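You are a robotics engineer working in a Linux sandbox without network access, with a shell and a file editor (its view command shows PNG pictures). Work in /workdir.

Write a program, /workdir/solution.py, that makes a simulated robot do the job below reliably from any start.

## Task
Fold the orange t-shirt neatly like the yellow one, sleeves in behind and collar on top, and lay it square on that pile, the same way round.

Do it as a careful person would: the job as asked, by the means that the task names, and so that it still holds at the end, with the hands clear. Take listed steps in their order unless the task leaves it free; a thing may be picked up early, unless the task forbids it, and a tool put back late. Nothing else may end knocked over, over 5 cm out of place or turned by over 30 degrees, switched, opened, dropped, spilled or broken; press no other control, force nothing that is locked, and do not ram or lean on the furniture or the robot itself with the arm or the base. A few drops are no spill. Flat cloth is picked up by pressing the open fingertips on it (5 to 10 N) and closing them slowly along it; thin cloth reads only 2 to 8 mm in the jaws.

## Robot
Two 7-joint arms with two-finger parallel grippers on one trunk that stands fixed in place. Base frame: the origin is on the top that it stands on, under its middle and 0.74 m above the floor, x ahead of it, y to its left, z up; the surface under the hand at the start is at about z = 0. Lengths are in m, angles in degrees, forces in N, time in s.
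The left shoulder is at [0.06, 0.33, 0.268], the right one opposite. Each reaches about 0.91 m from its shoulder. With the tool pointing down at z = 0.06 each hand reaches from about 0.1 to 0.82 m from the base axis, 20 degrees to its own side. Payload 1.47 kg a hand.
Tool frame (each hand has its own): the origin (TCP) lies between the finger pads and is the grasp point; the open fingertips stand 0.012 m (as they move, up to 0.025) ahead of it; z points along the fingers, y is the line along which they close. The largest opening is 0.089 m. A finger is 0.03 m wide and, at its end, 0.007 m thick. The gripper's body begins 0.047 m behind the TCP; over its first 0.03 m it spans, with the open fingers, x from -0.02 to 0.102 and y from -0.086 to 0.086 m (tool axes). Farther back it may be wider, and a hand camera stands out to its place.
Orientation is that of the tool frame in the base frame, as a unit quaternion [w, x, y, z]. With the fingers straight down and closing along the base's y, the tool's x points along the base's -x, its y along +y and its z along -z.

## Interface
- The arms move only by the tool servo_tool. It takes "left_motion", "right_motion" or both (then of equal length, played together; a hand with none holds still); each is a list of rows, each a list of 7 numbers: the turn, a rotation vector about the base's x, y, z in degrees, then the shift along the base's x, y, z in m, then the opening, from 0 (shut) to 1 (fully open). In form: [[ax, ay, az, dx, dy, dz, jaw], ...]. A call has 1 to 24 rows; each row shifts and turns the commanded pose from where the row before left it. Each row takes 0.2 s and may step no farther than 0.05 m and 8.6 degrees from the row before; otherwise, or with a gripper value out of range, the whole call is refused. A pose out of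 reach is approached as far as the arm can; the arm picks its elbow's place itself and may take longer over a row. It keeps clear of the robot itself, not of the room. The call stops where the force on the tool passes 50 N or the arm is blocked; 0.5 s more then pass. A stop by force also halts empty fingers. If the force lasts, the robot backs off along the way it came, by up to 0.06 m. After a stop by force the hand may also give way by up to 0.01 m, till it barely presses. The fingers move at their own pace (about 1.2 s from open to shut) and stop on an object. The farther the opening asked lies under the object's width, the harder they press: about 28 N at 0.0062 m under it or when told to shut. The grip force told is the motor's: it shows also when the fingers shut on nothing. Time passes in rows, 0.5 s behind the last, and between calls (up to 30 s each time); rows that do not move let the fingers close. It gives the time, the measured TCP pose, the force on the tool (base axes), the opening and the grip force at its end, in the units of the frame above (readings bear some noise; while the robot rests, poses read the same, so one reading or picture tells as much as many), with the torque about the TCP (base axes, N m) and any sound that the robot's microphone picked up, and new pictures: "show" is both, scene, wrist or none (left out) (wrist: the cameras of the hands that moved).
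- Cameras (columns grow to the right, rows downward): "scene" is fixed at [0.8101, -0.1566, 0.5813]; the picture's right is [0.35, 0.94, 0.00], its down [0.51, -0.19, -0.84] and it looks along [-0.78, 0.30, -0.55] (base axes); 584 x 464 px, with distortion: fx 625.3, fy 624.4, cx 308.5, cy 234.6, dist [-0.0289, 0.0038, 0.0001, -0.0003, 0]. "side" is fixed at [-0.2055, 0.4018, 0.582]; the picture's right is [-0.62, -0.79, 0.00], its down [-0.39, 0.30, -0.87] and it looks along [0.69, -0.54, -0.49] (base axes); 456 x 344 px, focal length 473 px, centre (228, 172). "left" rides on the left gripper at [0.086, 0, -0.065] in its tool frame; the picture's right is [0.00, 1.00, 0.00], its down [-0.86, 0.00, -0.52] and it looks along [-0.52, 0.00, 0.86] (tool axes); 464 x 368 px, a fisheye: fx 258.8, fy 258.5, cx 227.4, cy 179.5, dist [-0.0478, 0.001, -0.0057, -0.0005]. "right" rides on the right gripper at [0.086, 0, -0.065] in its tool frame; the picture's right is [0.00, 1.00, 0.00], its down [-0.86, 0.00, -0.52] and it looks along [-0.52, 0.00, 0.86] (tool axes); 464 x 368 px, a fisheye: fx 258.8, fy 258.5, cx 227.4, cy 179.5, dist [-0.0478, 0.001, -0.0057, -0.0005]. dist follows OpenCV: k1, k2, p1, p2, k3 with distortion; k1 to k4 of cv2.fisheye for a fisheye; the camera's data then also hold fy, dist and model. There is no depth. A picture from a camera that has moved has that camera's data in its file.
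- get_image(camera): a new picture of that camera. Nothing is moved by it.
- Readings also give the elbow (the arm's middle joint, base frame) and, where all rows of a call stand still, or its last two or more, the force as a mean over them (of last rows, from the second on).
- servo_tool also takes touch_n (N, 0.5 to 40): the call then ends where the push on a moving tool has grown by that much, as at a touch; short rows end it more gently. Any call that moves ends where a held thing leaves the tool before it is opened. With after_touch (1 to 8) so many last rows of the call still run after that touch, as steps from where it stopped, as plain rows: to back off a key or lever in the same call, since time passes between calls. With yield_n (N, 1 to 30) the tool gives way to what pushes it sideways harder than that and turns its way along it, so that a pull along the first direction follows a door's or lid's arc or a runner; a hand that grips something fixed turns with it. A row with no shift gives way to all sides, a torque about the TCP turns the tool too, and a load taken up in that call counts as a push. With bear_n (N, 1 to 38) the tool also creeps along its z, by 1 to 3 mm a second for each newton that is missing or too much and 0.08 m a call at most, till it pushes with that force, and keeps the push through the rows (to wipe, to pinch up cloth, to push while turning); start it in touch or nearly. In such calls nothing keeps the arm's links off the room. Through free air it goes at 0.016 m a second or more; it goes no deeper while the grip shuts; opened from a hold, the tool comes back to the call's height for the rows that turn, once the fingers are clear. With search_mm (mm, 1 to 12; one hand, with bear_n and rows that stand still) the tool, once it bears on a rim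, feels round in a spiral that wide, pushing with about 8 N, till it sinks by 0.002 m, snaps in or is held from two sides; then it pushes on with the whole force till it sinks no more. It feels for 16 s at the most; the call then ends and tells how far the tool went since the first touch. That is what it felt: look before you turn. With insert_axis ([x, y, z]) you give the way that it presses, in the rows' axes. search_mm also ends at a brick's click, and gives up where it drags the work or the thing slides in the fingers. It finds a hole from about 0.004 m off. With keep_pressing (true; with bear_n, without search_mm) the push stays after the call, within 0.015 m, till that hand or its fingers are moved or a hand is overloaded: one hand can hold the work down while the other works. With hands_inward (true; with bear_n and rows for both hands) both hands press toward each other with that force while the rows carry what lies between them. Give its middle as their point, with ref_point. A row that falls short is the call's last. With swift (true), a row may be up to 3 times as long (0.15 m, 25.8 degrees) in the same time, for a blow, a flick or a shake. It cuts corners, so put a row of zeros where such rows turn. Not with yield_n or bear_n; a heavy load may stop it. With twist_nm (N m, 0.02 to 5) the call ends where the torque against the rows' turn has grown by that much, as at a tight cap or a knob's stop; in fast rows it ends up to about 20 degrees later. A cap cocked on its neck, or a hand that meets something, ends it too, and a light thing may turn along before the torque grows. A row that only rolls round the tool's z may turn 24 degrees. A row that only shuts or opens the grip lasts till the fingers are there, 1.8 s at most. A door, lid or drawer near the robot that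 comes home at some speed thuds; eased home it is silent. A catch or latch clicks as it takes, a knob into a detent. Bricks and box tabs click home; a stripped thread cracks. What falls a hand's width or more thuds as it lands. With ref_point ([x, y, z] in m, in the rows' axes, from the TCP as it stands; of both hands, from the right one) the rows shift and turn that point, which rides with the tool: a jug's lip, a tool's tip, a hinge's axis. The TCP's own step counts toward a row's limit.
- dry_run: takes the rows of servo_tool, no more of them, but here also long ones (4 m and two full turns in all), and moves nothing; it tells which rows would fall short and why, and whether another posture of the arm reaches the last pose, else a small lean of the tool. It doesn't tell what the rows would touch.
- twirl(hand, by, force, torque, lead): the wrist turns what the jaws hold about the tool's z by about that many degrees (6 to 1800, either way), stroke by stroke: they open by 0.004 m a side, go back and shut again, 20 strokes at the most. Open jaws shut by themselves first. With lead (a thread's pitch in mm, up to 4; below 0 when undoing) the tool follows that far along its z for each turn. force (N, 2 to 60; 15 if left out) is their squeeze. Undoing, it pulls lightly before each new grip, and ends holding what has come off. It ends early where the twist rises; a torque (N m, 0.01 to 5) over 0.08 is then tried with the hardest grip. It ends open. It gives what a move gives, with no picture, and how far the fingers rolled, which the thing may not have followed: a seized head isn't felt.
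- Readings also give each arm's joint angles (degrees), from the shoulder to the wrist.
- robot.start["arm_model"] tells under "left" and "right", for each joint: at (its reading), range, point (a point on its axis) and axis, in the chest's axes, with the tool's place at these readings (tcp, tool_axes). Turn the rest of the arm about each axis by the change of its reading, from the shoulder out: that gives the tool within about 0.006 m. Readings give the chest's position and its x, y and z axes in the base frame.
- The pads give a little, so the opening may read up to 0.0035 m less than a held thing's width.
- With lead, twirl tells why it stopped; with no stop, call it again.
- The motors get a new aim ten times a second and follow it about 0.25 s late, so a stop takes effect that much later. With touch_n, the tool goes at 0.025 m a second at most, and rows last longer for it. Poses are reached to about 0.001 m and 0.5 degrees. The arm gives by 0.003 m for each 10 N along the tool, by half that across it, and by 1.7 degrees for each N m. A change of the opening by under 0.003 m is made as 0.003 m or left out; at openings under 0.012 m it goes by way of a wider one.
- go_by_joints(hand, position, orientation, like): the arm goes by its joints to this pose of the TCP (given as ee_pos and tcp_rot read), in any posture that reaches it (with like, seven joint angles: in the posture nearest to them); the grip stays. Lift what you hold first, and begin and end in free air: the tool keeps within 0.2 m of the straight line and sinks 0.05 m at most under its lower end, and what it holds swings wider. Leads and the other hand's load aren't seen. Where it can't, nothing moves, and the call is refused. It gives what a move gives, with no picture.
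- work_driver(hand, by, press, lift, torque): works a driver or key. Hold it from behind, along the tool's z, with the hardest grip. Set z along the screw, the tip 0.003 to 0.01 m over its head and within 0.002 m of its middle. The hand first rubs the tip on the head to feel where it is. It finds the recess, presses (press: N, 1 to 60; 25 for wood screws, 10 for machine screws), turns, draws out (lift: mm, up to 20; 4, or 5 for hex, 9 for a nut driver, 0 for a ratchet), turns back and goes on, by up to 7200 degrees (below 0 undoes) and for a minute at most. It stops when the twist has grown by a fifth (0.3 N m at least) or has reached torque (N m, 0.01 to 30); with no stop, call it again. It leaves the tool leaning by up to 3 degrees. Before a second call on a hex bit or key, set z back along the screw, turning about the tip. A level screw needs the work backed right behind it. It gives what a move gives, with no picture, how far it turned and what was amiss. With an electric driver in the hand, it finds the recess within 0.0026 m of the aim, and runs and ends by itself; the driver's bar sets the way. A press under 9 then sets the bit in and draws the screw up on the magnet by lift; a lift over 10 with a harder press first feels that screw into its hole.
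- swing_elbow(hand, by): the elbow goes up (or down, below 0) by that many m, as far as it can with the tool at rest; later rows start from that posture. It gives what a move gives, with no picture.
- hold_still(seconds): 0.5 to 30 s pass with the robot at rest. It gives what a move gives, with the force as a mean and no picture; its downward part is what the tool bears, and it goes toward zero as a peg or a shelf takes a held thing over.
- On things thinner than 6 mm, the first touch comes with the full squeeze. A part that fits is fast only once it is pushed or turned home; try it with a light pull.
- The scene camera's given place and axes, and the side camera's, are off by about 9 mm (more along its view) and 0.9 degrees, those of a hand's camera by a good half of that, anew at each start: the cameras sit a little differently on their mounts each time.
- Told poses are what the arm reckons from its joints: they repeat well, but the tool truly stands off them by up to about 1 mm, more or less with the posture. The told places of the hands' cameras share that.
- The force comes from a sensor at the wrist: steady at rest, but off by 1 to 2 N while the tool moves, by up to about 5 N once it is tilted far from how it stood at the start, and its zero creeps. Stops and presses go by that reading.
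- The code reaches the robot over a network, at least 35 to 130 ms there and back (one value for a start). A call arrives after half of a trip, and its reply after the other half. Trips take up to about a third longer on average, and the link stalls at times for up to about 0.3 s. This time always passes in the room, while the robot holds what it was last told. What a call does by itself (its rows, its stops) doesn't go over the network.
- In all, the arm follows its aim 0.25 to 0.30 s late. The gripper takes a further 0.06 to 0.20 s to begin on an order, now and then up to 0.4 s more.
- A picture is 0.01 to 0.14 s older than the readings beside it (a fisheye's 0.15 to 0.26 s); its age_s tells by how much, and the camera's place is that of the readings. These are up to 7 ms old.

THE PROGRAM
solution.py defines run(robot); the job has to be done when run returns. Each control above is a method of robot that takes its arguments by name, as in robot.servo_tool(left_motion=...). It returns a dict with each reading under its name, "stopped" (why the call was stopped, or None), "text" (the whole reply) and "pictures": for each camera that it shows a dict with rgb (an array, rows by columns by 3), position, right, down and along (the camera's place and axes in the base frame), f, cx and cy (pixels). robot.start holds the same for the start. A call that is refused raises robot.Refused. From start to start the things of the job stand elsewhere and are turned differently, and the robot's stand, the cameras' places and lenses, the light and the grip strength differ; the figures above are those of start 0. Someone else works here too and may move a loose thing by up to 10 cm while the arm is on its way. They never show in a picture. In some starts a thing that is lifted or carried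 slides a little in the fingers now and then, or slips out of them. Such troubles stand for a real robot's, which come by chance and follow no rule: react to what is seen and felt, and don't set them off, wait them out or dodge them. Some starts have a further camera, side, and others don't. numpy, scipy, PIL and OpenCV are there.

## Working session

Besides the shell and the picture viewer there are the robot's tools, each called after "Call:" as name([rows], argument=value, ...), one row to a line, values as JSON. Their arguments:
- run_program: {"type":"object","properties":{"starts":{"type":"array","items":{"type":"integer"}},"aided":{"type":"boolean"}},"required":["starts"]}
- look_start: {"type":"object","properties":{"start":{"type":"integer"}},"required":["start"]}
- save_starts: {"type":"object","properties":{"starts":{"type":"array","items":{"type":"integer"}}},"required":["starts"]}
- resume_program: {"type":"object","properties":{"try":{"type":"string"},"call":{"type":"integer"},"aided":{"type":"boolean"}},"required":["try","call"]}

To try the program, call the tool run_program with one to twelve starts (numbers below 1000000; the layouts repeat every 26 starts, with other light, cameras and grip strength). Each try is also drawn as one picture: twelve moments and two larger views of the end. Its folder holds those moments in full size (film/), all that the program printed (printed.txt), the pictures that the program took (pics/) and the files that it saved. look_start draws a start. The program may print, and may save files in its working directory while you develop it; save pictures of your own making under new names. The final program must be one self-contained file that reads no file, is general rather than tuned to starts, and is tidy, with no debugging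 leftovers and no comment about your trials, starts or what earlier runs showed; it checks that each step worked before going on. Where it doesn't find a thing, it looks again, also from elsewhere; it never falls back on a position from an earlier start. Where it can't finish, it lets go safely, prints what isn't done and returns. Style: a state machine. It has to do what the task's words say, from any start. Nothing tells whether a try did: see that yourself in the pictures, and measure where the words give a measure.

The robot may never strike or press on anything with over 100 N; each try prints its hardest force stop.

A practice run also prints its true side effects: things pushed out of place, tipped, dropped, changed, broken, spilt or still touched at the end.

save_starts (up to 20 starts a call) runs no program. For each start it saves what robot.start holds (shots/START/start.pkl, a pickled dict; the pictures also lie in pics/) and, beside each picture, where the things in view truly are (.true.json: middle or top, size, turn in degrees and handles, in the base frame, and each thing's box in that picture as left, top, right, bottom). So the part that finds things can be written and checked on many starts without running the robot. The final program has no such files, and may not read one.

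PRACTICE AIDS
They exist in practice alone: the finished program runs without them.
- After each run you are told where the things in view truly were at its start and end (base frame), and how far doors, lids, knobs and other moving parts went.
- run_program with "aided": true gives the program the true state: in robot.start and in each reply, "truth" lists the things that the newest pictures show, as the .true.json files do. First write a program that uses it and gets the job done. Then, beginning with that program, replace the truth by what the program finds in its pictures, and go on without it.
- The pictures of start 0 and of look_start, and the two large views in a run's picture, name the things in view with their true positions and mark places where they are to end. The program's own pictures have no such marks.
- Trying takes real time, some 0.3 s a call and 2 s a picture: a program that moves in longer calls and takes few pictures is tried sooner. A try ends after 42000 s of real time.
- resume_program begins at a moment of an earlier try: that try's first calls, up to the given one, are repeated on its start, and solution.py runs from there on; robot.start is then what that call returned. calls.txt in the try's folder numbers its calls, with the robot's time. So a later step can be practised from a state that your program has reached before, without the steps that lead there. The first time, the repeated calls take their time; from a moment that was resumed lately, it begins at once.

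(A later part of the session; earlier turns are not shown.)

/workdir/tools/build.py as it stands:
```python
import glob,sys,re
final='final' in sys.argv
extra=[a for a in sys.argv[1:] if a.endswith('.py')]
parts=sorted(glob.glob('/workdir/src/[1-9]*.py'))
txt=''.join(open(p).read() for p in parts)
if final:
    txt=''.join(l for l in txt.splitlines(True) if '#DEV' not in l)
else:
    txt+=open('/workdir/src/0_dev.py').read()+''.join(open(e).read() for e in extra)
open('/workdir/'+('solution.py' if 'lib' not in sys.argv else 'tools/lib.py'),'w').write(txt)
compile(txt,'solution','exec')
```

```bash
cd /workdir; cat src/6_plan.py src/7_eyes.py
```

```text
# -------------------------------------------------------------------------------------- planning

PINCH_Z, LAY_Z = 0.03, 0.04
EDGE_INSET = 0.005  # of a grip from the cloth's edge; a deeper one leaves the edge turned over
CORNER_HALF = 0.066  # half the distance of the hands on the corners of the folded shirt
TURNS = list(itertools.product((1, 0, -1), (0, 1, 2)))
HOLDS = list(itertools.product((1, -1), TURNS))
CLOSE_HOLDS = [hold for hold in HOLDS if hold[1] != (0, 1)]  # side by side, the cameras cannot both be inward
# The ways to hang the shirt: the left one of the two grips on the pattern, the way along the pattern in
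# which the hands then lay it out, and how far it hangs down. A blind hold is reckoned as one near the top.
HANGS = {"hem": ((0.14, EDGE_INSET), -1, 0.42), "blind": ((0.125, 0.355), 1, 0.36)}
HANG_COST, ONE_HAND_COST = 4.0, 10.0
HANG_CARE, FLAP_CARE, PACKET_CARE = 0.3, 1.5, 6.0
FLAP_GRIPS = np.array([(0.15, 0.018), (0.19, 0.295)])  # at the corner of the hem and at the end of the sleeve
BODY_RIM = np.array([(side * a, b) for side in (1, -1) for a, b in
                     [(0.05, 0.425), (0.13, 0.385), *itertools.product((0.05, BODY_HALF), np.arange(0, 0.36, 0.06))]])
SLEEVE_RIM = np.array([(0.2, 0.24), (0.21, 0.29), (0.19, 0.35), (-0.2, 0.24), (-0.21, 0.29), (-0.19, 0.35)])


def plain_cost(room, poses, care):
    """The burden of poses as they are; hopeless ones are not worked out."""
    out, line = poses[..., :2] - SHOULDERS[:, :2], poses[..., 0, :2] - poses[..., 1, :2]
    turns = poses[..., 3] - bearing(out)
    low, high = np.array(WRIST_RANGE).T
    hopeful = ((turns > low) & (turns < high) & (norm(out) < 0.9)).all((0, -1)) & (line[..., 1] > -0.77 * norm(line)).all(0)
    costs = np.full(poses.shape[:-2], 9 * BLOCKED)
    if hopeful.any():
        costs[:, hopeful] = burden(room, poses[:, hopeful], care)
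    return costs


def least_cost(room, ways, levels, care, extras=0.0):
    """For each case, the worst burden on the best way. The poses are given by ways, stages and cases.

    Where every way is blocked, the hands are twisted and leant to see whether that frees one.
    """
    poses = np.swapaxes(ways, 0, 1)
    costs = plain_cost(room, poses, care)
    totals = costs.max(0) + extras
    doubtful = (totals.min(0) >= BLOCKED) & (totals < 3.5 * BLOCKED) & (totals.argsort(0).argsort(0) < 3)
    for cost, stage, level in zip(costs, poses, levels):
        rows = doubtful & (cost >= BLOCKED)
        if rows.any():
            cost[rows] = 2 + eased(room, stage[rows, None], 1, level=level, care=care, rounds=5, samples=16)[1]
            doubtful &= cost < BLOCKED
    return (costs.max(0) + extras).min(0)


def lone_cost(room, pick, put, closing):
    """How awkward it is for the better hand to take cloth at pick and put it down, its jaws closing along that bearing."""
    return np.min([np.maximum(*(arm_strain(room, hand, stance(hand, xy, z, wrist_yaw(hand, pick, closing + turn), 0.0, level))[0]
                                for xy, z, level in ((pick, PINCH_Z, 1.0), (put, LAY_Z, 0.0))))
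                   for hand, turn in itertools.product((0, 1), (90, -90))], 0)


def alike(frames, frame, distance, angle):
    return (norm(frames[:, :2] - frame[:2]) < distance) & (abs(wrap(frames[:, 2] - frame[2])) < angle)


def pair_on(frames, across, along, z):
    """The pair poses with the left hand at this place in the frames and the right hand opposite."""
    return pair_at(on_table(frames, across, along), on_table(frames, -across, along), z)


class Pile:
    """The pile of folded shirts. Its frame runs from the middle of the folded edge to the collar."""

    def __init__(self, box, top):
        self.box, self.top = box, top
        self.frame, self.width, self.length = box.bounds()
        self.middle = on_table(self.frame, 0, self.length / 2)

    def outside(self, xy):
        """How far places lie outside the pile's outline."""
        across, along = in_frame(self.frame, xy)
        return np.maximum(abs(across) - self.width / 2, abs(along - self.length / 2) - self.length / 2)

    def landing(self, left_side, half=CORNER_HALF):
        """The course of pair poses that draws the hanging, folded shirt over the collar's end onto the pile."""
        beyond = self.length + 0.04
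        places = np.r_[[(beyond, self.length + 0.03)], between((beyond, self.length + 0.015), (0.06, 0.042), 9),
                       [(0.026, 0.032)]]
        return np.array([pair_on(self.frame, left_side * half, along, self.top + z) for along, z in places])


class Planner:
    """Where to lay the shirt so that it can be folded there, and by which grips to get it there.

    A hold is the side of the pattern that the left hand is on as the shirt lies face down, and the turns
    of the hands. A face is 1 for face down and -1 for face up.
    """

    def __init__(self, room, pile):
        self.room, self.pile = room, pile
        lattice = np.mgrid[0.2:0.7:0.025, -0.45:0.46:0.025, 0:360:15]
        middles = lattice.reshape(3, -1).T
        frames = np.c_[middles[:, :2] - 0.21 * heading(middles[:, 2]), middles[:, 2]]
        cramped = self.cramped(frames)
        keep = np.argsort(cramped + 8 * norm(middles[:, :2] - (0.35, 0)))[:2000]
        keep = keep[cramped[keep] < BLOCKED]
        self.frames = frames[keep]

        def with_margin(costs):
            """Raise the costs of places whose neighbours are bad, as the cloth falls only roughly as planned."""
            sums = np.zeros((2, len(frames)))
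            sums[0, keep], sums[1, keep] = np.minimum(costs, BLOCKED), 1
            total, count = (ndimage.uniform_filter(part.reshape(lattice.shape[1:]), 3, mode="wrap") for part in sums)
            return costs + 0.15 * total.ravel()[keep] / count.ravel()[keep]

        self.pick, self.lay = {}, {}
        for grip, (side, turns) in itertools.product(HANGS, HOLDS):
            course = self.course(self.frames, grip, side)
            stages = [pair_stance(pairs, turns) for pairs in course[[-1, -4, 1, 12]]]
            self.lay[grip, side, turns] = cramped[keep] + least_cost(room, [stages], [0.0] * 4, HANG_CARE)
            if grip == "hem":
                stages = [pair_stance(raised(course[-1], PINCH_Z - LAY_Z), turns, 1.0)]
                self.pick[side, turns] = with_margin(least_cost(room, [stages], [1.0], HANG_CARE))
        ways = [(side, turns) for side, turns in CLOSE_HOLDS if abs(pile.landing(side)[0, 3] - 90) < 140]
        legs = np.array([pair_stance(pile.landing(side), turns) for side, turns in ways])
        landings = dict(zip(ways, eased(room, legs, 2, care=PACKET_CARE, samples=60)[1]))
        self.landings = {key: cost - min(landings.values()) for key, cost in landings.items()}
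        self.fold = with_margin(self.fold_cost(self.frames))
        self.onward, self.shunned = {}, np.zeros((0, 3))
        self.look_ahead()

    def look_ahead(self):
        """Work out, for each face and place, what remains to be done if the shirt is next hung by its hem."""
        self.onward = {face: np.full(len(self.frames), 9 * BLOCKED) for face in (1, -1)}
        for _ in range(3):
            held = {hold: self.choices(*hold).min(initial=9 * BLOCKED) for hold in HOLDS}
            self.onward = {face: np.min([self.pick[side, turns] + held[side * face, turns] for side, turns in HOLDS], 0)
                           for face in (1, -1)}

    def shun(self, frame):
        """Make places like this one dearer, as the shirt lay flat there and could not be folded."""
        self.shunned = np.r_[self.shunned, [frame]]
        for key in self.lay:
            self.lay[key] = self.lay[key] + 10 * alike(self.frames, frame, 0.035, 10) + 5 * alike(self.frames, frame, 0.07, 25)
        self.look_ahead()

    def suits(self, frame):
        """Whether a shirt that lies flat in this frame can be folded there."""
        return not alike(self.shunned, frame, 0.02, 6).any() and self.fold_cost(frame)[0] < BLOCKED

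    def holds_for(self, room, pile):
        """Whether the pile and the other things still stand as they did for this plan."""
        near = (norm(room.grid.xy - (0.3, 0)) < 0.45) & (np.maximum(room.floor, self.room.floor) < 0.1)
        return (norm(pile.middle - self.pile.middle) < 0.01 and abs(wrap(pile.frame[2] - self.pile.frame[2])) < 5
                and np.percentile(abs(room.floor - self.room.floor)[near], 95) < 0.02)

    @staticmethod
    def course(frames, grip, side):
        """The pair poses by which the hanging shirt is laid into these frames, from just above the table on."""
        (across, along), way, drop = HANGS[grip]
        places = np.r_[[(drop, drop + 0.04)], between((drop, drop), (0, 0), 20)]
        return np.array([pair_on(frames, side * across, along - way * back, LAY_Z + z) for back, z in places])

    def choices(self, side, turns):
        """For each place where a shirt held by its hem may be laid, face down and face up, the cost of all the rest."""
        return HANG_COST + np.array([self.lay["hem", side, turns] + np.minimum(self.fold, self.onward[1]),
                                     self.lay["hem", -side, turns] + self.onward[-1]])

    def blind_choices(self, turns):
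        """The same for a hold on unknown places, which is taken to leave the hem trailing, either side up."""
        rests = np.array([self.onward[face] for face in (1, -1)])
        rest = np.minimum(rests, rests.min() + 20).mean(0) + rests.min(0) - rests.min()
        return HANG_COST + np.array([self.lay["blind", side, turns] + rest for side in (1, -1)])

    def best_places(self, costs, count=2):
        """The cheapest places that lie well apart."""
        costs = costs.copy()
        for _ in range(count if len(costs) else 0):
            best = np.argmin(costs)
            yield best
            costs[alike(self.frames, self.frames[best], 0.06, 20)] = np.inf

    def cramped(self, frames):
        body, sleeves = (self.room.grid.read(self.room.floor, on_table(frames[:, None], *rim.T))
                         for rim in (BODY_RIM, SLEEVE_RIM))
        return tightness(body.min(1) + 0.012, 0.06, 8) + tightness(sleeves.min(1) + 0.05, 0.075, 4)

    def fold_cost(self, frames):
        """How awkward it is to fold in both sides, to halve the shirt and to move it to the pile from these frames."""
        frames = np.atleast_2d(frames)
        total = np.zeros(len(frames))
        for step in (self.moving_cost, self.halving_cost, self.flap_cost, lambda part: self.flap_cost(part, -1)):
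            left = total < BLOCKED
            if left.any():
                total[left] += step(frames[left])
        return total

    def flap_cost(self, frames, side=1):
        picks = [on_table(frames, side * across, along) for across, along in FLAP_GRIPS]
        puts = [on_table(frames, side * (self.pile.width - across), along) for across, along in FLAP_GRIPS]
        ways = [(pair_stance(pair_at(*picks[::order], PINCH_Z), turns, 1.0), pair_stance(pair_at(*puts[::order], LAY_Z), turns))
                for order, turns in HOLDS]
        singly = sum(lone_cost(self.room, pick, put, frames[:, 2] + 90) for pick, put in zip(picks, puts))
        return np.minimum(least_cost(self.room, ways, (1.0, 0.0), FLAP_CARE), ONE_HAND_COST + singly)

    def halving_cost(self, frames):
        ways = [[pair_stance(pair_on(frames, side * CORNER_HALF, along, LAY_Z), turns, level)
                 for along, level in ((0.008, 1.0), (0.37, 0.0))] for side, turns in CLOSE_HOLDS]
        return least_cost(self.room, ways, (1.0, 0.0), PACKET_CARE / 2)

    def moving_cost(self, frames):
        ways = [[pair_stance(pair_on(frames, side * CORNER_HALF, 0.22, LAY_Z), turns, 1.0)] for side, turns in CLOSE_HOLDS]
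        landings = [[self.landings.get((-side, turns), 5 * BLOCKED)] for side, turns in CLOSE_HOLDS]
        return least_cost(self.room, ways, (1.0,), PACKET_CARE, np.array(landings))


# ------------------------------------------------------------------------------ going to look

STATIONS = ((0.36, 0.16), (0.42, 0.45))  # of the left camera; the right one stands opposite
FAR_STATIONS = ((0.62, 0.2), (0.2, 0.7))


class Eyes:
    """The hands' cameras, and the map of the room that they give."""

    def __init__(self, arms):
        self.arms = arms
        self.room = Room()
        self.trims = np.zeros((2, 2))

    def view(self, hand):
        reply = self.arms.robot.get_image(camera=HANDS[hand])
        return View(reply["pictures"][HANDS[hand]], self.trims[hand])

    def go_to(self, poses):
        self.arms.get_ready(self.room, poses, 100, 0.25)
        self.arms.travel(self.room, poses, jaw=1.0)

    def survey(self, known_pile=None):
        """Map the room, from farther out too if the shirt or the pile does not show."""
        views = []
        for stations in (STATIONS, FAR_STATIONS):
            for x, y in stations:
                poses = np.array([eye_pose(hand, np.array([x, side * y])) for hand, side in enumerate((1, -1))])
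                self.go_to(poses)
                views += [self.view(hand) for hand in (0, 1)]
            self.room = Room(views, known_pile)
            keep("room", room_image(self.room)) if x > 0.4 else 0  #DEV
            if self.room.shirt.any() and self.room.pile.any():
                return
        raise Setback("the shirt or the pile is not to be seen")

    def look(self, hand, xy, turn=180.0):
        options = np.array([[eye_pose(hand, xy, turn), aside][::1 - 2 * hand] for aside in parking(self.room, 1 - hand)])
        self.go_to(options[np.argmin(strain(self.room, options).round())])
        return self.view(hand)

    def looks(self, xy):
        """Views of a place from above, the best first."""
        hands = np.argsort(abs(norm(xy - SHOULDERS[:, :2]) - 0.48))
        for turn, hand in itertools.product((180.0, 110.0, 250.0), hands):
            try:
                yield self.look(int(hand), xy, turn)
            except Setback:
                continue

    def calibrate(self, xy):
        """Trim each camera by turning it over an easy spot from which it sees this place."""
        grid = Grid(xy - 0.45, xy + 0.45, 0.004)
        known = self.room.grid.read(self.room.allowed.astype(float), grid.xy) > 0.99
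        turns = (90.0, 180.0, 270.0)
        for hand in (0, 1):
            def awkwardness(spot):
                poses = np.array([eye_pose(hand, spot, turn) for turn in turns])
                return arm_strain(self.room, hand, poses)[0].max() + 20 * norm(spot - xy)

            spot = min(SHOULDERS[hand, :2] + 0.46 * heading(np.arange(-60, 61, 6)), key=awkwardness)
            self.trims[hand] = camera_trim([self.look(hand, spot, turn) for turn in turns], grid, known)
        log("trims", self.trims.ravel())  #DEV

    def outline(self, xy, z, mask_of, least_area):
        """The outline of a thing round xy at this height, from as many views as it takes to see it whole."""
        grid = Grid(xy - 0.42, xy + 0.42, 0.002)
        allowed = self.room.grid.read(self.room.allowed.astype(float), grid.xy) > 0.5
        colours = None
        for view in self.looks(xy):
            first = view if colours is None else first  #DEV
            seen = view.from_above(grid, z)
            colours = colours.completed(seen) if colours else seen
            mask = mask_of(grid, colours, allowed)
            if mask.sum() * grid.cell ** 2 > least_area and colours.seen[grid.grown(mask, 0.008)].all():
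                shape = Outline(grid, mask, colours.green)
                shape.view, shape.z = first, z  #DEV
                return shape
        raise Setback("a shirt does not show whole")

    def shirt(self, xy, z=0.005):
        shape = self.outline(xy, z, shirt_mask, 0.008)
        return shape if norm(shape.middle - xy) < 0.07 else self.outline(shape.middle, z, shirt_mask, 0.008)

    def pile(self, top):
        """The pile. Its collar is at the end where the neck makes a notch in the yellow shirt's outline."""
        shape = self.outline(self.room.middle(self.room.pile), top - 0.011, yellow_mask, 0.02)
        longest = np.linalg.svd(shape.cells - shape.middle, full_matrices=False)[2][0]
        box = Box(shape, bearing(longest), 25)
        along = in_frame(box.frame, shape.notches())[1]
        ends = [(along < 0.03).sum(), (along > box.length - 0.03).sum()]
        if ends[0] > ends[1]:
            box = Box(shape, box.frame[2] + 180, 2)
        keep("pile", shape_image(shape, box=box))  #DEV
        log("pile", box.middle, wrap(box.frame[2]), box.width, box.length, "z", top, "ends", np.array(ends), "fill", box.fill, box.proud)  #DEV
        return Pile(box, top)
```

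```bash
cd /workdir; cat src/8_hands.py
```

```text
# ------------------------------------------------------------------------------- handling cloth

FINGER_HALF_WIDTH = 0.015
WIDEST = {"hem": 0.15, "blind": 0.18}  # half the distance to which the hands part to draw the shirt taut
TRAILING_LEAN = 20.0  # as cloth is put down the fingers point back along it, so that its end falls flat


def by_fingertips(leg, hands):
    """The leg shifted so that leaning fingers meet the table where upright ones would."""
    leg = leg.copy()
    for hand in hands:
        closing, ahead = heading(leg[:, hand, 3] + 90), heading(leg[:, hand, 3])
        roll, pitch = (np.radians((leg[:, hand, 4:] * axis).sum(-1)) for axis in (closing, ahead))
        leg[:, hand, :2] -= TIP * np.sin(roll)[:, None] * closing
        leg[:, hand, 2] += TIP * (np.cos(np.hypot(roll, pitch)) - 1) + 0.8 * FINGER_HALF_WIDTH * abs(np.sin(pitch))
    return leg


def arc(start, end, height, count=13):
    """Rows from start to end, with z in the third column going over an arc of this height."""
    angles = np.linspace(0, np.pi, count)
    rows = start + np.outer((1 - np.cos(angles)) / 2, end - start)
    rows[:, 2] += height * np.sin(angles)
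    return rows


def trailing(way, count):
    return -TRAILING_LEAN * np.outer(np.clip(np.linspace(-0.5, 1.2, count), 0, 1), unit(way))


class Hands:
    """The ways to take up cloth and put it down."""

    def __init__(self, arms, eyes):
        self.arms, self.eyes = arms, eyes

    def choose(self, plans, care=0.0, hands_of=lambda plan: (0, 1)):
        """Of plans (cost, legs, levels, ...) in rising cost, the one that the arms can follow best, eased."""
        room, plans = self.eyes.room, iter(plans)
        for _ in range(5):
            tried = []
            for plan in itertools.islice(plans, 8):
                path, worst = eased_path(room, plan[1], plan[2], hands_of(plan), care=care)
                tried.append((plan[0] + worst, len(tried), worst, [by_fingertips(leg, hands_of(plan)) for leg in path], plan))
                if min(tried)[0] < plan[0] + 2:
                    break
            log("choose", np.array([(t[4][0], t[2]) for t in tried]).round().astype(int).tolist())  #DEV
            for _, _, worst, path, plan in sorted(tried):
                if worst < BLOCKED:
                    self.arms.get_ready(room, path[0][0], 45, 0.09)
                    if any(self.arms.in_reach(approach + path) for approach in self.arms.routes(room, path[0][0])[:2]):
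                        return path, plan
        raise OutOfReach("the arms cannot make this move")

    def ranked(self, plans, care):
        """The hopeful plans, in the order of their costs and of the burdens where they take up and put down the cloth."""
        ends = [[plan[1][leg][-1] for plan in plans] for leg in (0, -1)]
        costs = least_cost(self.eyes.room, [ends], (1.0, 0.0), care) + [plan[0] for plan in plans]
        return [plans[index] for index in np.argsort(costs)[:12] if costs[index] < 3.5 * BLOCKED]

    def pinch(self, hands, down, opening):
        """Go down this leg, press the open fingertips on the cloth and close them."""
        self.arms.travel(self.eyes.room, down[0], jaw=opening)
        if not self.arms.move([down], hands=hands, stride=0.02, touch_n=9) and not self.arms.at(down[-1]):
            raise Setback("a hand fell short")
        self.arms.grip(hands, (opening, opening / 2, 0), bear_n=7)
        if not self.holds(hands):
            raise Setback("the fingers caught no cloth")

    def holds(self, hands):
        return self.arms.widths[list(hands)].min() > EMPTY

    def put_down(self, hands, leg, way, opening=0.35, stride=0.045):
        """Carry the cloth along the leg, let go and draw the fingers off it."""
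        self.arms.follow([leg], hands=hands, stride=stride)
        held = self.holds(hands)
        self.arms.grip(hands, (opening, opening))
        away = np.repeat(self.arms.poses[None], 2, 0)
        for hand in hands:
            away[:, hand, :3] += np.c_[np.outer((0.018, 0.03), unit(way)), (0.015, 0.07)]
        self.arms.move([away[:1], away[1:]], hands=hands, stride=0.025)
        if not held:
            raise Setback("the cloth slipped from the fingers")

    def alone(self, courses, level, closing=None, tilt=0.0):
        """The hand, and its legs, that can best follow one of these courses of points while the other keeps aside."""
        room, plans = self.eyes.room, []
        for rows, hand in itertools.product(courses, (0, 1)):
            outward = bearing(rows[:, :2] - SHOULDERS[hand, :2])
            for yaw in ([outward + turn for turn in (180, 130, 230)] if closing is None
                        else [wrist_yaw(hand, rows[0, :2], closing + turn) for turn in (90, -90)]):
                poses = stance(hand, rows[:, :2], rows[:, 2], yaw, tilt, level)
                legs = [np.stack([poses, np.tile(aside, (len(poses), 1))][::1 - 2 * hand], 1)
                        for aside in parking(room, 1 - hand)]
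                costs = [strain(room, leg).max() for leg in legs]
                leg = legs[np.argmin(np.round(costs))]
                plans.append((min(costs) / BLOCKED, [leg[:3], leg[3:]], [1, level[3:]], hand))
        path, (*_, hand) = self.choose(sorted(plans, key=lambda plan: plan[0]), hands_of=lambda plan: plan[3:])
        return hand, path

    def drag(self, moves, folding=False):
        """Take the cloth with one hand and carry it over an arc, by one of these moves (start, end, height)."""
        courses = [np.r_[between(raised(start, 0.05), start, 3), arc(start, end, height)] for start, end, height in moves]
        way, count = (moves[0][1] - moves[0][0])[:2], len(courses[0]) - 3
        hand, (down, over) = self.alone(courses, np.r_[1, 1, 1, np.linspace(1, 0, count)], bearing(way) if folding else None,
                                        np.r_[np.zeros((3, 2)), trailing(way, count)])
        self.pinch((hand,), down, 0.4)
        self.put_down((hand,), over, way, stride=0.03)

    def feel(self, places):
        """The height of what lies at one of these places, by a light touch of the shut fingertips."""
        arms = self.arms
        hand, (down, _) = self.alone([between([*xy, 0.17], [*xy, 0.11], 6) for xy in places], np.ones(6))
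        arms.travel(self.eyes.room, down[0], jaw=0.0)
        deep = down[-1:].copy()
        deep[:, hand, 2] -= 0.11
        arms.move([down], hands=(hand,), touch_n=3) or arms.move([deep], hands=(hand,), stride=0.002, touch_n=3)
        lean = np.radians(norm(arms.poses[hand, 4:]))
        height = arms.poses[hand, 2] - TIP * np.cos(lean) - FINGER_HALF_WIDTH * np.sin(lean)
        arms.move([down[:1]], jaw=0.4, hands=(hand,))
        return height

    def fold(self, options, care):
        """Take the cloth with both hands and fold it over, by one of these options: a doubt and two moves."""
        room, plans = self.eyes.room, []
        way = sum(end - start for start, end, _ in options[0][1])[:2]
        for (doubt, moves), (order, turns) in itertools.product(options, HOLDS):
            points = np.stack([arc(*move) for move in moves[::order]], 1)
            level = np.linspace(1, 0, len(points))
            over = pair_at(points[:, 0, :2], points[:, 1, :2], 0.0)
            over[:, 2], over[:, 3] = points[..., 2].mean(1), wrap(over[:, 3], over[0, 3])
            legs = [pair_stance(between(raised(over[0], 0.05), over[0], 3), turns, 1.0),
                    pair_stance(over, turns, level, trailing(way, len(over)))]
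            legs[1][..., 2] = points[..., 2]
            legs[0][..., 2] += legs[1][0, :, 2] - over[0, 2]
            plans.append((doubt, legs, [1, level]))
        (down, over), _ = self.choose(self.ranked(plans, care), care)
        self.pinch((0, 1), down, 0.4)
        self.put_down((0, 1), over, way, stride=0.03)

    def hanging(self, cost, pick, over, course, turns):
        """The plan to take cloth up at the pair pose pick, lift it by way of over, and lay it along the course."""
        room = self.eyes.room
        up = np.r_[between(pick, over, 7)[:-1], between(over, np.r_[course[0, :4], pick[4]], 7)]
        level = np.clip(np.linspace(1, -2, len(up)), 0, 1)
        legs = [pair_stance(between(raised(pick, 0.05), pick, 3), turns, 1.0), pair_stance(up, turns, level),
                self.laying_leg(course, turns)]
        swept = np.concatenate([between(*leg[:, :2], 5) for leg in legs[1][3:]])
        cost += tightness(room.grid.read(room.tall, swept).min() + 0.01, 0.12, 4)
        return cost, legs, [1, level, 0], course, turns

    @staticmethod
    def laying_leg(course, turns):
        return pair_stance(course, turns, 0.0, trailing(course[-1, :2] - course[0, :2], len(course)))

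    def stretch(self, most):
        """Part the hands till the cloth between them is taut; give half their distance."""
        arms = self.arms
        line = arms.poses[0, :2] - arms.poses[1, :2]
        outward = np.zeros((2, 6))
        outward[:, :2] = np.outer((1, -1), unit(line))
        leg = arms.poses + np.arange(0, max(most - norm(line) / 2, 0.001), 0.0025)[:, None, None] * outward
        leg = leg[:max(np.cumprod(strain(self.eyes.room, leg) < BLOCKED).sum(), 1)]
        stopped = arms.move([leg], hands=(0, 1), stride=0.0025, touch_n=3) if len(leg) > 1 else None
        if stopped:
            arms.move([(arms.poses - 0.002 * outward)[None]], hands=(0, 1))
        tips = arms.poses[:, :3] + TIP * attitude(arms.poses).apply([0, 0, 1])
        return norm(tips[0] - tips[1]) / 2

    def hang(self, plans):
        """Hang the shirt from both hands, draw it taut and lay it out; give the grip and the course taken."""
        (down, up, lay), (*_, course, turns, grip) = self.choose(plans, HANG_CARE)
        log("hang", grip, "pick", down[-1, :, :2].ravel(), "start", course[1], "end", course[-1], turns)  #DEV
        self.pinch((0, 1), down, 0.4)
        self.arms.follow([up], hands=(0, 1))
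        if self.holds((0, 1)):
            taut = self.stretch(WIDEST[grip])
            log("taut", taut)  #DEV
            for half in np.linspace(taut, min(taut, course[0, 4]), 3):
                leg = self.laying_leg(np.c_[course[:, :4], np.full(len(course), half)], turns)
                (leg,), worst = eased_path(self.eyes.room, [leg], [0], start=self.arms.poses, care=HANG_CARE)
                leg = by_fingertips(leg, (0, 1))
                if worst < BLOCKED and self.arms.in_reach([leg]):
                    lay = leg
                    break
        self.put_down((0, 1), lay, course[-1, :2] - course[0, :2])
        return grip, course

    def carry(self, plans):
        """Lift the folded shirt by its folded edge, let it come to rest and lay it down slowly."""
        (down, up, lay), (*_, course, turns) = self.choose(self.ranked(plans, PACKET_CARE), PACKET_CARE)
        log("hang packet", "pick", down[-1, :, :2].ravel(), "start", course[0], "end", course[-1], turns)  #DEV
        self.pinch((0, 1), down, 0.55)
        self.arms.follow([up], hands=(0, 1), stride=0.03)
        self.arms.robot.hold_still(seconds=1.0)
        self.put_down((0, 1), lay, course[-1, :2] - course[0, :2], stride=0.02)
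```

```bash
cd /workdir; cat src/9_job.py src/0_dev.py
```

```text
# --------------------------------------------------------------------------------------- the job

MOST_HANGS = 5
MOST_SETBACKS = 4
MOST_LANDINGS = 1
SLIMNESS = 0.016  # by so much the shirt is folded narrower than the pile, since it spreads as it is moved
HEM_SLACK, SLEEVE_SLACK = 0.004, 0.016  # how far short of its mirror image a corner or a sleeve is put down


class Job:
    """A state machine: each state checks what the last one left, does one step and names the state to follow."""

    def __init__(self, robot):
        self.arms = Arms(robot)
        self.eyes = Eyes(self.arms)
        self.hands = Hands(self.arms, self.eyes)
        self.pile = self.pile_top = self.planner = self.shape = self.fit = self.crease = None
        self.history = []  # the grips of the hangs since the shirt was last in disorder
        self.laid = None  # the direction in which the last hang should have left it
        self.folded = []  # its sides that are folded in
        self.hangs = self.landings = self.setbacks = self.snags = 0
        self.undone = "the shirt is not folded and not on the pile"
        self.random = np.random.default_rng(1)

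    def prepare(self):
        """Find the shirt and the pile, and trim the cameras."""
        self.arms.rise(0.38)
        self.eyes.survey()
        room = self.eyes.room
        self.eyes.calibrate((room.middle(room.shirt) + room.middle(room.pile)) / 2)
        return self.gauge

    def gauge(self):
        """Feel how high the pile is."""
        self.eyes.survey()
        room = self.eyes.room
        places = room.grid.xy[room.grid.grown(room.pile, -0.05)]
        if not len(places):
            raise Setback("the pile is not to be seen")
        self.pile_top = self.hands.feel(places[::len(places) // 6 + 1])
        log("felt", self.pile_top)  #DEV
        if self.pile_top < 0.008:
            raise Setback("the pile was not where it had been seen")
        return self.inspect

    def take_stock(self):
        """Map the room anew, and measure the pile unless the shirt covers it where it stood."""
        self.eyes.survey(self.pile)
        if not self.eyes.room.pile_covered:
            self.pile = self.eyes.pile(self.pile_top)
        self.eyes.room.add_pile(self.pile)

    def inspect(self):
        """Tell whether the shirt lies flat and face down, at a place where it can be folded."""
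        self.take_stock()
        room = self.eyes.room
        if not (self.planner and self.planner.holds_for(room, self.pile)):
            self.planner = Planner(room, self.pile)
        before, middle = self.shape, room.middle(room.shirt)
        self.shape = self.eyes.shirt(middle, 0.005 + room.height(middle))
        if self.snags and before and norm(self.shape.middle - before.middle) > 0.03:
            self.history, self.laid = [], None
        self.fit = fit = self.shape.fit(self.laid)
        keep("look", shape_image(self.shape, fit))  #DEV
        stash("look", self.shape, fit=(fit.frame, fit.scale), room={k: v.astype(np.float16) if getattr(v, "dtype", 0) == np.float32 else v for k, v in vars(self.eyes.room).items()}, pile=(self.pile.frame, self.pile.width, self.pile.length))  #DEV
        log("fit", fit.frame, fit.scale, fit.score, fit.cover, np.array(fit.sleeves) * 1e4, "print", self.shape.shows_print, np.array([v for k, v in sorted(fit.parts.items())]).round(1), "foldcost", self.planner.fold_cost(fit.frame)[0])  #DEV
        if self.lies_flat() and not self.shape.shows_print:
            if self.planner.suits(fit.frame):
                self.folded, self.history, self.laid = [], [], None
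                return self.fold_side
            self.planner.shun(fit.frame)
        if self.hangs >= MOST_HANGS:
            return None
        return self.spread if self.snags < 2 else self.fetch

    def lies_flat(self):
        return self.fit.is_flat(max(0.83 - 0.02 * self.history.count("hem"), 0.74))

    def grips(self):
        """Pairs of places to hang the shirt by: the kind of grip, the places, and a doubt."""
        shape, fit = self.shape, self.fit
        in_vain = 0 if self.lies_flat() else len(list(itertools.takewhile("hem".__eq__, self.history[::-1])))
        if fit.shows_hem() or fit.score > 0.55 and fit.cover > 0.8:
            corners = on_table(fit.frame, np.array([1, -1]) * HANGS["hem"][0][0] * fit.scale[0], -0.01)
            yield "hem", [shape.inside(corner, EDGE_INSET) for corner in corners], 12 * in_vain
            if self.lies_flat() and not self.snags:
                return
        elif self.history[-1:] == ["blind"]:
            corners = [shape.inside(shape.tip(heading(self.laid + turn)), 0.014) for turn in (135, -135)]
            yield "hem", [shape.inside(corner - 0.025 * heading(self.laid), EDGE_INSET) for corner in corners], 0
        tips = [shape.inside(corner, 0.015) for corner in shape.corners()]
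        pairs = sorted(itertools.combinations(tips, 2), key=lambda pair: -norm(pair[0] - pair[1]))
        for rank, (a, b) in enumerate(pairs[:4 + 3 * self.snags]):
            yield "blind", [a, b], 30 + 5 * rank

    def hang_plans(self):
        """Ways to hang and lay the shirt, the most promising first."""
        room, planner, face = self.eyes.room, self.planner, -1 if self.shape.shows_print else 1
        options = []
        for (grip, places, doubt), (side, turns) in itertools.product(self.grips(), HOLDS):
            pick = pair_at(*places[::side], PINCH_Z + room.height(places))
            strained = least_cost(room, [[pair_stance(pick, turns, 1.0)]], (1.0,), HANG_CARE)[0]
            if pick[4] < 0.06 or strained >= BLOCKED:
                continue
            doubt += strained + 200 * room.height(places) + self.random.uniform(0, 8 * self.snags)
            sides, choices = (((side * face, -side * face), planner.choices(side * face, turns)) if grip == "hem"
                              else ((1, -1), planner.blind_choices(turns)))
            for laid_side, costs in zip(sides, choices):
                options += [(doubt + costs[place], grip, pick, laid_side, turns, planner.frames[place])
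                            for place in planner.best_places(costs)]
        for cost, grip, pick, side, turns, frame in sorted(options, key=lambda option: option[0]):
            course = planner.course(frame, grip, side)
            over = np.r_[(2 * pick[:2] + course[0, :2]) / 3, course[0, 2], (2 * pick[3] + course[0, 3]) / 3, pick[4]]
            yield *self.hands.hanging(cost, pick, over, course, turns), grip

    def spread(self):
        """Hang the shirt from both hands and lay it out again."""
        grip, course = self.hands.hang(self.hang_plans())
        self.history, self.laid = self.history + [grip], bearing(HANGS[grip][1] * (course[-1] - course[0])[:2])
        self.hangs, self.snags = self.hangs + 1, 0
        return self.inspect

    def fetch(self):
        """Where both hands cannot get at the shirt, pull it to the roomiest place with one."""
        shape, room, frames = self.shape, self.eyes.room, self.planner.frames
        if not len(frames):
            raise Setback("there is no room to spread the shirt")
        middles = on_table(frames, 0, 0.21)
        goal = middles[np.argmin(self.planner.cramped(frames) + 20 * norm(middles - (0.38, 0)))]
        tips = [shape.inside(corner, 0.015) for corner in shape.corners()]
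        start = max(tips, key=lambda tip: min(room.grid.read(room.floor, tip), 0.1) + self.random.uniform(0, 0.03))
        self.hangs, self.snags, self.history, self.laid = self.hangs + 1, 0, [], None
        self.hands.drag([(np.r_[start, PINCH_Z + room.height(start)], np.r_[goal + 0.1 * unit(goal - start), 0.06], 0.3)])
        return self.inspect

    def side_shows(self, side):
        """Look at the spread shirt again, and tell whether the sleeve on this side still lies out."""
        self.shape = self.eyes.shirt(on_table(self.fit.frame, 0, 0.21))
        self.fit = fit = self.shape.refined(self.fit.frame, self.fit.scale, self.folded)
        log("side", fit.frame, fit.scale, fit.score, np.array(fit.sleeves) * 1e4, "extents", [[round(1000 * self.shape.reach(fit.frame, s, u - 0.01, u + 0.01)) for u in (0.02, 0.08, 0.14, 0.2, 0.26, 0.32, 0.36)] for s in (1, -1)], in_frame(fit.frame, self.shape.rim)[1].min(), in_frame(fit.frame, self.shape.rim)[1].max())  #DEV
        keep("flap", shape_image(self.shape, fit))  #DEV
        stash("flap", self.shape, fit=(fit.frame, fit.scale))  #DEV
        return fit.score > 0.5 and self.shape.reach(fit.frame, side, 0.25, 0.33) > BODY_HALF - 0.01

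    def inward(self, side, place, slack):
        """The move that takes the cloth at a place over the line along which this side is to be folded."""
        start = self.shape.inside(place, EDGE_INSET + 0.001)
        across, along = in_frame(self.fit.frame, start)
        if -side in self.folded:
            first = np.median([self.shape.reach(self.fit.frame, -side, u, u + 0.02) for u in np.arange(0.04, 0.34, 0.03)])
            slack += np.clip(self.pile.width - SLIMNESS - 2 * first, -0.016, 0.016)
        end = on_table(self.fit.frame, side * (self.pile.width + slack) - across, along)
        log("flap", side, across, along, "to", in_frame(self.fit.frame, end)[0])  #DEV
        return np.r_[start, PINCH_Z + self.eyes.room.height(start)], np.r_[end, LAY_Z + 0.002], 0.38 * norm(end - start)

    def sleeve_moves(self, side):
        """Moves that fold the sleeve in, each with a doubt: the farther from its end the grip, the greater."""
        frame, rim = self.fit.frame, self.shape.rim
        along = in_frame(frame, rim)[1]
        cuff = self.shape.tip(heading(frame[2] + side * 80), rim[(along > 0.25) & (along < 0.33)])
        return [(doubt, self.inward(side, on_table([*cuff, frame[2]], -side * back, aside), SLEEVE_SLACK))
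                for back, aside, doubt in ((0, 0, 0), (0, 0.025, 5), (0, -0.025, 5), (0.04, 0, 12))]

    def fold_side(self):
        """Take a corner of the hem and the sleeve above it, and fold that side over onto the back."""
        side = -self.folded[0] if self.folded else 1
        if not self.side_shows(side):
            return self.inspect
        reach = self.shape.reach(self.fit.frame, side, 0.01, 0.05)
        if reach < BODY_HALF - 0.025:
            return self.inspect
        corner = self.inward(side, on_table(self.fit.frame, side * reach, 0.019), HEM_SLACK)
        try:
            self.hands.fold([(doubt, [corner, sleeve]) for doubt, sleeve in self.sleeve_moves(side)], FLAP_CARE)
        except OutOfReach:
            self.hands.drag([corner], folding=True)
            self.folded.append(side)
            return self.fold_sleeve
        self.folded.append(side)
        return self.halve if len(self.folded) == 2 else self.fold_side

    def fold_sleeve(self):
        """Where there is no room for both hands, one folds the sleeve in after the corner."""
        side = self.folded[-1]
        if not self.side_shows(side):
            return self.inspect
        self.hands.drag([move for _, move in self.sleeve_moves(side)[:3]], folding=True)
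        return self.halve if len(self.folded) == 2 else self.fold_side

    def halve(self):
        """Fold the hem up to the shoulders."""
        shape = self.eyes.shirt(on_table(self.fit.frame, 0, 0.21), 0.01)
        box = Box(shape, self.fit.frame[2])
        length = box.length + box.proud[0]
        log("strip", box.frame, box.width, box.length, box.fill, box.proud, "extents", [[round(1000 * shape.reach(self.fit.frame, s, u - 0.01, u + 0.01)) for u in (0.02, 0.08, 0.14, 0.2, 0.26, 0.32, 0.36)] for s in (1, -1)])  #DEV
        keep("strip", shape_image(shape, box=box))  #DEV
        stash("strip", shape, fit=(self.fit.frame, self.fit.scale))  #DEV
        if not self.promising(box, BODY_LENGTH):
            return self.inspect
        crease = length - self.pile.length - 0.008
        across = np.array([side * max(shape.reach(box.frame, side, 0.01, 0.04) - 0.016, 0.062) for side in (1, -1)])
        starts, ends = (on_table(box.frame, across, along) for along in (0.008, min(2 * crease - 0.008, length - 0.03)))
        self.hands.fold([(0, [(np.r_[start, PINCH_Z + 0.002], np.r_[end, 0.05], 0.135) for start, end in zip(starts, ends)])],
                        PACKET_CARE / 2)
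        self.crease = np.r_[on_table(box.frame, 0, crease), box.frame[2]]
        return self.stack

    def promising(self, box, length):
        """Whether a partly folded shirt, meant to be this long, can still turn out neat."""
        return (-0.045 < box.width - self.pile.width < 0.03 and abs(box.length - length) < 0.045
                and box.proud[1:].max() < 0.03 and box.fill > 0.9)

    def stack(self):
        """Take the folded shirt by its folded edge and turn it over onto the pile."""
        self.take_stock()
        shape = self.eyes.shirt(on_table(self.crease, 0, 0.11), 0.012)
        box = Box(shape, self.crease[2])
        log("packet", box.frame, box.width, box.length, box.fill, box.proud)  #DEV
        keep("packet", shape_image(shape, box=box))  #DEV
        stash("packet", shape, frame=self.crease)  #DEV
        if not self.promising(box, self.pile.length):
            return self.inspect
        half, plans = max(box.width / 2 - 0.016, 0.062), []
        for side, turns in CLOSE_HOLDS:
            pick = pair_on(box.frame, side * half, 0.016, PINCH_Z + 0.006)
            course = self.pile.landing(-side, half)
            plans.append(self.hands.hanging(0, pick, pair_on(box.frame, side * half, 0.09, course[0, 2]), course, turns))
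        self.hands.carry(plans)
        self.landings += 1
        return self.check

    def check(self):
        """Measure the shirt against the pile under it; if it is not neat, begin again."""
        pile = self.pile
        shape = self.eyes.shirt(pile.middle, pile.top + 0.01)
        box = Box(shape, pile.frame[2])
        across, along = in_frame(pile.frame, shape.rim)
        beyond = np.array([along.max() - pile.length, across.max() - pile.width / 2, -along.min(), -across.min() - pile.width / 2])
        motif = np.array(in_frame(box.frame, shape.print_cells if shape.shows_print else shape.cells))
        flaws = {"it stands out over the pile": beyond.max() > 0.014,
                 "it lies short of the pile's edge": (beyond - np.maximum(box.proud - pile.box.proud, 0)).min() < -0.022,
                 "its size is not the pile's": abs(beyond[:2] + beyond[2:]).max() > 0.021,
                 "a part of it sticks out": (box.proud - (0.004, 0, 0, 0)).max() > 0.014,
                 "it is not square": abs(wrap(box.frame[2] - pile.frame[2])) > 5 or box.fill < 0.95,
                 "its collar is not on top in the middle": (not shape.shows_print or motif[1].mean() > 0.08
                                                            or abs(motif[0].min() + motif[0].max()) > 0.04)}
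        self.undone = "; ".join(flaw for flaw, found in flaws.items() if found)
        log("result", np.array(in_frame(self.pile.frame, box.frame[:2])), wrap(box.frame[2] - self.pile.frame[2]), box.width, box.length, box.fill, box.proud, "beyond", beyond, "motif", (motif[0].min() + motif[0].max()) / 2, motif[1].mean(), self.undone or "NEAT")  #DEV
        keep("result", shape_image(shape, box=self.pile))  #DEV
        stash("result", shape, pile=dict(frame=pile.frame, width=pile.width, length=pile.length))  #DEV
        if not self.undone or self.landings >= MOST_LANDINGS:
            return None
        self.undone = "the shirt is not folded and not on the pile"
        return self.inspect

    def let_go(self):
        """Lower what the hands hold, open them and lift them clear."""
        arms = self.arms
        shut = [hand for hand in (0, 1) if arms.jaws[hand] < 0.05]
        if shut:
            low = arms.poses.copy()
            low[shut, 2] = np.minimum(low[shut, 2], 0.1)
            leg = between(arms.poses, low, 12)
            arms.move([leg[:max(np.cumprod(strain(self.eyes.room, leg) < 2 * BLOCKED).sum(), 1)]])
            arms.grip(shut, (0.4, 0.4))
        arms.rise(0.14)

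    def after_setback(self, state, setback):
        """The state to go on with. A step that looks before it acts is tried again, unless it is out of reach."""
        self.let_go()
        self.setbacks += 1
        if self.setbacks > MOST_SETBACKS:
            self.undone += f" ({setback})"
            return None
        if state in (self.spread, self.fetch):
            self.snags += 1
            return self.inspect
        if state in (self.fold_side, self.fold_sleeve, self.halve, self.stack) and isinstance(setback, OutOfReach):
            self.planner.shun(self.fit.frame)
            return self.inspect
        return state

    def run(self):
        state = self.prepare
        while state:
            log("STATE", state.__name__, self.arms.reading["time_s"])  #DEV
            try:
                state = state()
            except Setback as setback:
                log("SETBACK", setback)  #DEV
                state = self.after_setback(state, setback)
        print("Not done: " + self.undone if self.undone else "The shirt lies folded on the pile.")


def run(robot):
    Job(robot).run()


def log(*a):
    with open("log.txt", "a") as f, np.printoptions(precision=3, suppress=True, linewidth=250):
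        print(*[round(float(x), 3) if isinstance(x, (float, np.floating)) else x for x in a], file=f)


def log_move(arms, hands, aim, options):
    r = arms.reading
    log("  mv t=%.0f" % r["time_s"], r["stopped"] or "", *options, *[
        "| %s %s f%s w%.1f e%s j%s%s" % (HANDS[h][0], np.r_[arms.poses[h, :3] * 1000, arms.poses[h, 3:]].round().astype(int).tolist(),
                               np.round(r[HANDS[h] + "_contact_force"]).astype(int).tolist(), arms.widths[h] * 1000,
                               (arms.elbows[h] * 100).round().astype(int).tolist(), np.round(r[HANDS[h] + "_joint angles"]).astype(int).tolist(),
                               " SHORT %.0f" % (1000 * norm(aim[h, :3] - arms.poses[h, :3])) if norm(aim[h, :3] - arms.poses[h, :3]) > 0.01 else "")
        for h in hands])


def rgb_above(view, grid, z):
    c, r = view.pixels(np.dstack([grid.xy, np.full(grid.xy.shape[:2], z)]))
    return cv2.remap(np.ascontiguousarray(view.picture["rgb"][..., ::-1]), c.astype(np.float32), r.astype(np.float32), cv2.INTER_CUBIC)


def room_image(room):
    im = np.full((*room.tall.shape, 3), 225, np.uint8)
    im[room.floor < 0] = 170
    im[room.tall < 0] = (110, 60, 60)
    im[room.low < 0] = (200, 255, 255)
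    im[room.pile] = (0, 220, 220)
    im[room.shirt] = (0, 120, 255)
    return im


def stash(name, shape, **more):
    import pickle
    pickle.dump(dict(picture=shape.view.picture, axes=shape.view.axes, z=shape.z, low=shape.grid.low, mask=np.packbits(shape.mask), size=shape.mask.shape, **more), open("s%02d_%s.pkl" % (keep.__defaults__[0][0], name), "wb"))


def keep(name, im, n=[0]):
    n[0] += 1
    cv2.imwrite("k%02d_%s.png" % (n[0], name), im)
    log("  pic", n[0], name)


def shape_image(shape, fit=None, marks=(), box=None):
    g = shape.grid
    im = rgb_above(shape.view, g, shape.z)
    P = lambda p: (int(round((p[1] - g.low[1]) / g.cell)), int(round((p[0] - g.low[0]) / g.cell)))
    for p in shape.rim[::5]:
        im[P(p)[::-1]] = (255, 255, 255)
    if fit is not None:
        for p, m in zip(on_table(fit.frame, *(PATTERN.points * fit.scale).T), shape.matches(fit.frame, 0.012, fit.scale)[0]):
            cv2.circle(im, P(p), 1, (0, 255, 0) if m > 0.5 else (255, 0, 0), -1)
    if box is not None:
        c = on_table(box.frame, np.array([1, 1, -1, -1]) * box.width / 2, np.array([0, 1, 1, 0]) * box.length)
        for p in c:
            cv2.drawMarker(im, P(p), (255, 0, 0), cv2.MARKER_CROSS, 7)
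        cv2.circle(im, P(on_table(box.frame, 0, box.length + 0.02)), 2, (0, 0, 255), -1)
    for p in marks:
        cv2.circle(im, P(p), 3, (255, 0, 255), 1)
    c = P(shape.middle); r = 150
    im = cv2.copyMakeBorder(im, r, r, r, r, 0)[c[1]:c[1] + 2 * r, c[0]:c[0] + 2 * r].copy()
    if fit is not None:
        cv2.putText(im, "%.2f c%.2f s%.0f,%.0f" % (fit.score, fit.cover, fit.sleeves[0] * 1e4, fit.sleeves[1] * 1e4), (3, im.shape[0] - 6), 0, 0.7, (255, 255, 255), 2)
    return im
```

```bash
cd /workdir; cat tools/mocks.sh; cat tools/brief.sh; python tools/build.py lib; python tools/build.py; time tools/mocks.sh 0 1 4 5 6 7 14 19 21 22 2>&1 | cut -c1-260
```

```text
#!/bin/bash
cd /workdir; export OMP_NUM_THREADS=1 OPENBLAS_NUM_THREADS=1
echo "$@" | tr ' ' '\n' | xargs -P2 -n1 python tools/mock.py 2>&1 | grep -v '^Not done' | tail -n 40 | cut -c1-220
#!/bin/bash
cd /workdir; for d in $(ls -d runs/$1_start* | sort -t t -k3 -n); do s=${d##*start}; echo "$s($((s%26))): $(grep -E '^(STATE|SETBACK|hang |fit|result)' $d/log.txt | awk '/^STATE/{if($2!="inspect"&&$2!="spread"&&$2!="prepare"&&$2!="gauge"&&$2!="check")printf "%s ",($2=="fold_side")?"F":($2=="fold_sleeve")?"f":($2=="halve")?"H":($2=="stack")?"S":$2} /^SETBACK/{printf "!%s_%s_%s ",$3,$4,$5} /^hang /{printf "%s ",substr($2,1,1)} /^result/{printf "%s ",($0~/NEAT/)?"NEAT":"BAD"} /^fit/{match($0,/\] [-0-9.]+ [0-9.]+ \[/); printf "(%s%s) ",substr($0,RSTART+3,3),($0~/print True/)?"u":""}')"; done
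0 1 41s sim 182 b105:0 h135:1 f:1 f:1 h:1 p:1/0.0 |
1 1 42s sim 360 b15:4 h75:4 h15:9 f:1 1 1 h:6 !the arms can b30:2 h45:4 h15:3
5 1 54s sim 219 b90:1 h90:3 f:3 1 1 h:3 p:2/0.0 |
4 1 75s sim 508 b150:0 h165:1 f:1 f:1 h:1 !the arms can b60:2 h-15:2 f:1 f:1 h:1 !the arms can b150:0 f:2 f:1 h:0 !the arms can b135:0 f:1 f:3 h:1 !the arms can
6 1 37s sim 200 b120:1 h60:1 f:1 f:1 h:1 p:4/0.2 |
7 1 52s sim 238 b90:2 h-0:2 h30:1 f:1 f:1 h:1 p:1/0.1 |
14 1 35s sim 295 b30:3 !no free way  h210:3 h105:2 !no free way  h210:2 h105:6 h210:3
21 1 43s sim 135 b105:2 h165:4 !the arms can !the arms can fetch !the arms can !the arms can
19 1 78s sim 413 b30:3 h30:8 f:2 f:2 !a shirt does !the arms can b30:3 h135:106 h30:7 !the arms can b30:3
22 1 38s sim 221 b15:4 h75:8 h75:2 h75:2 h75:2 h75:2
real	4m15.350s
user	8m13.057s
sys	0m1.445s
```

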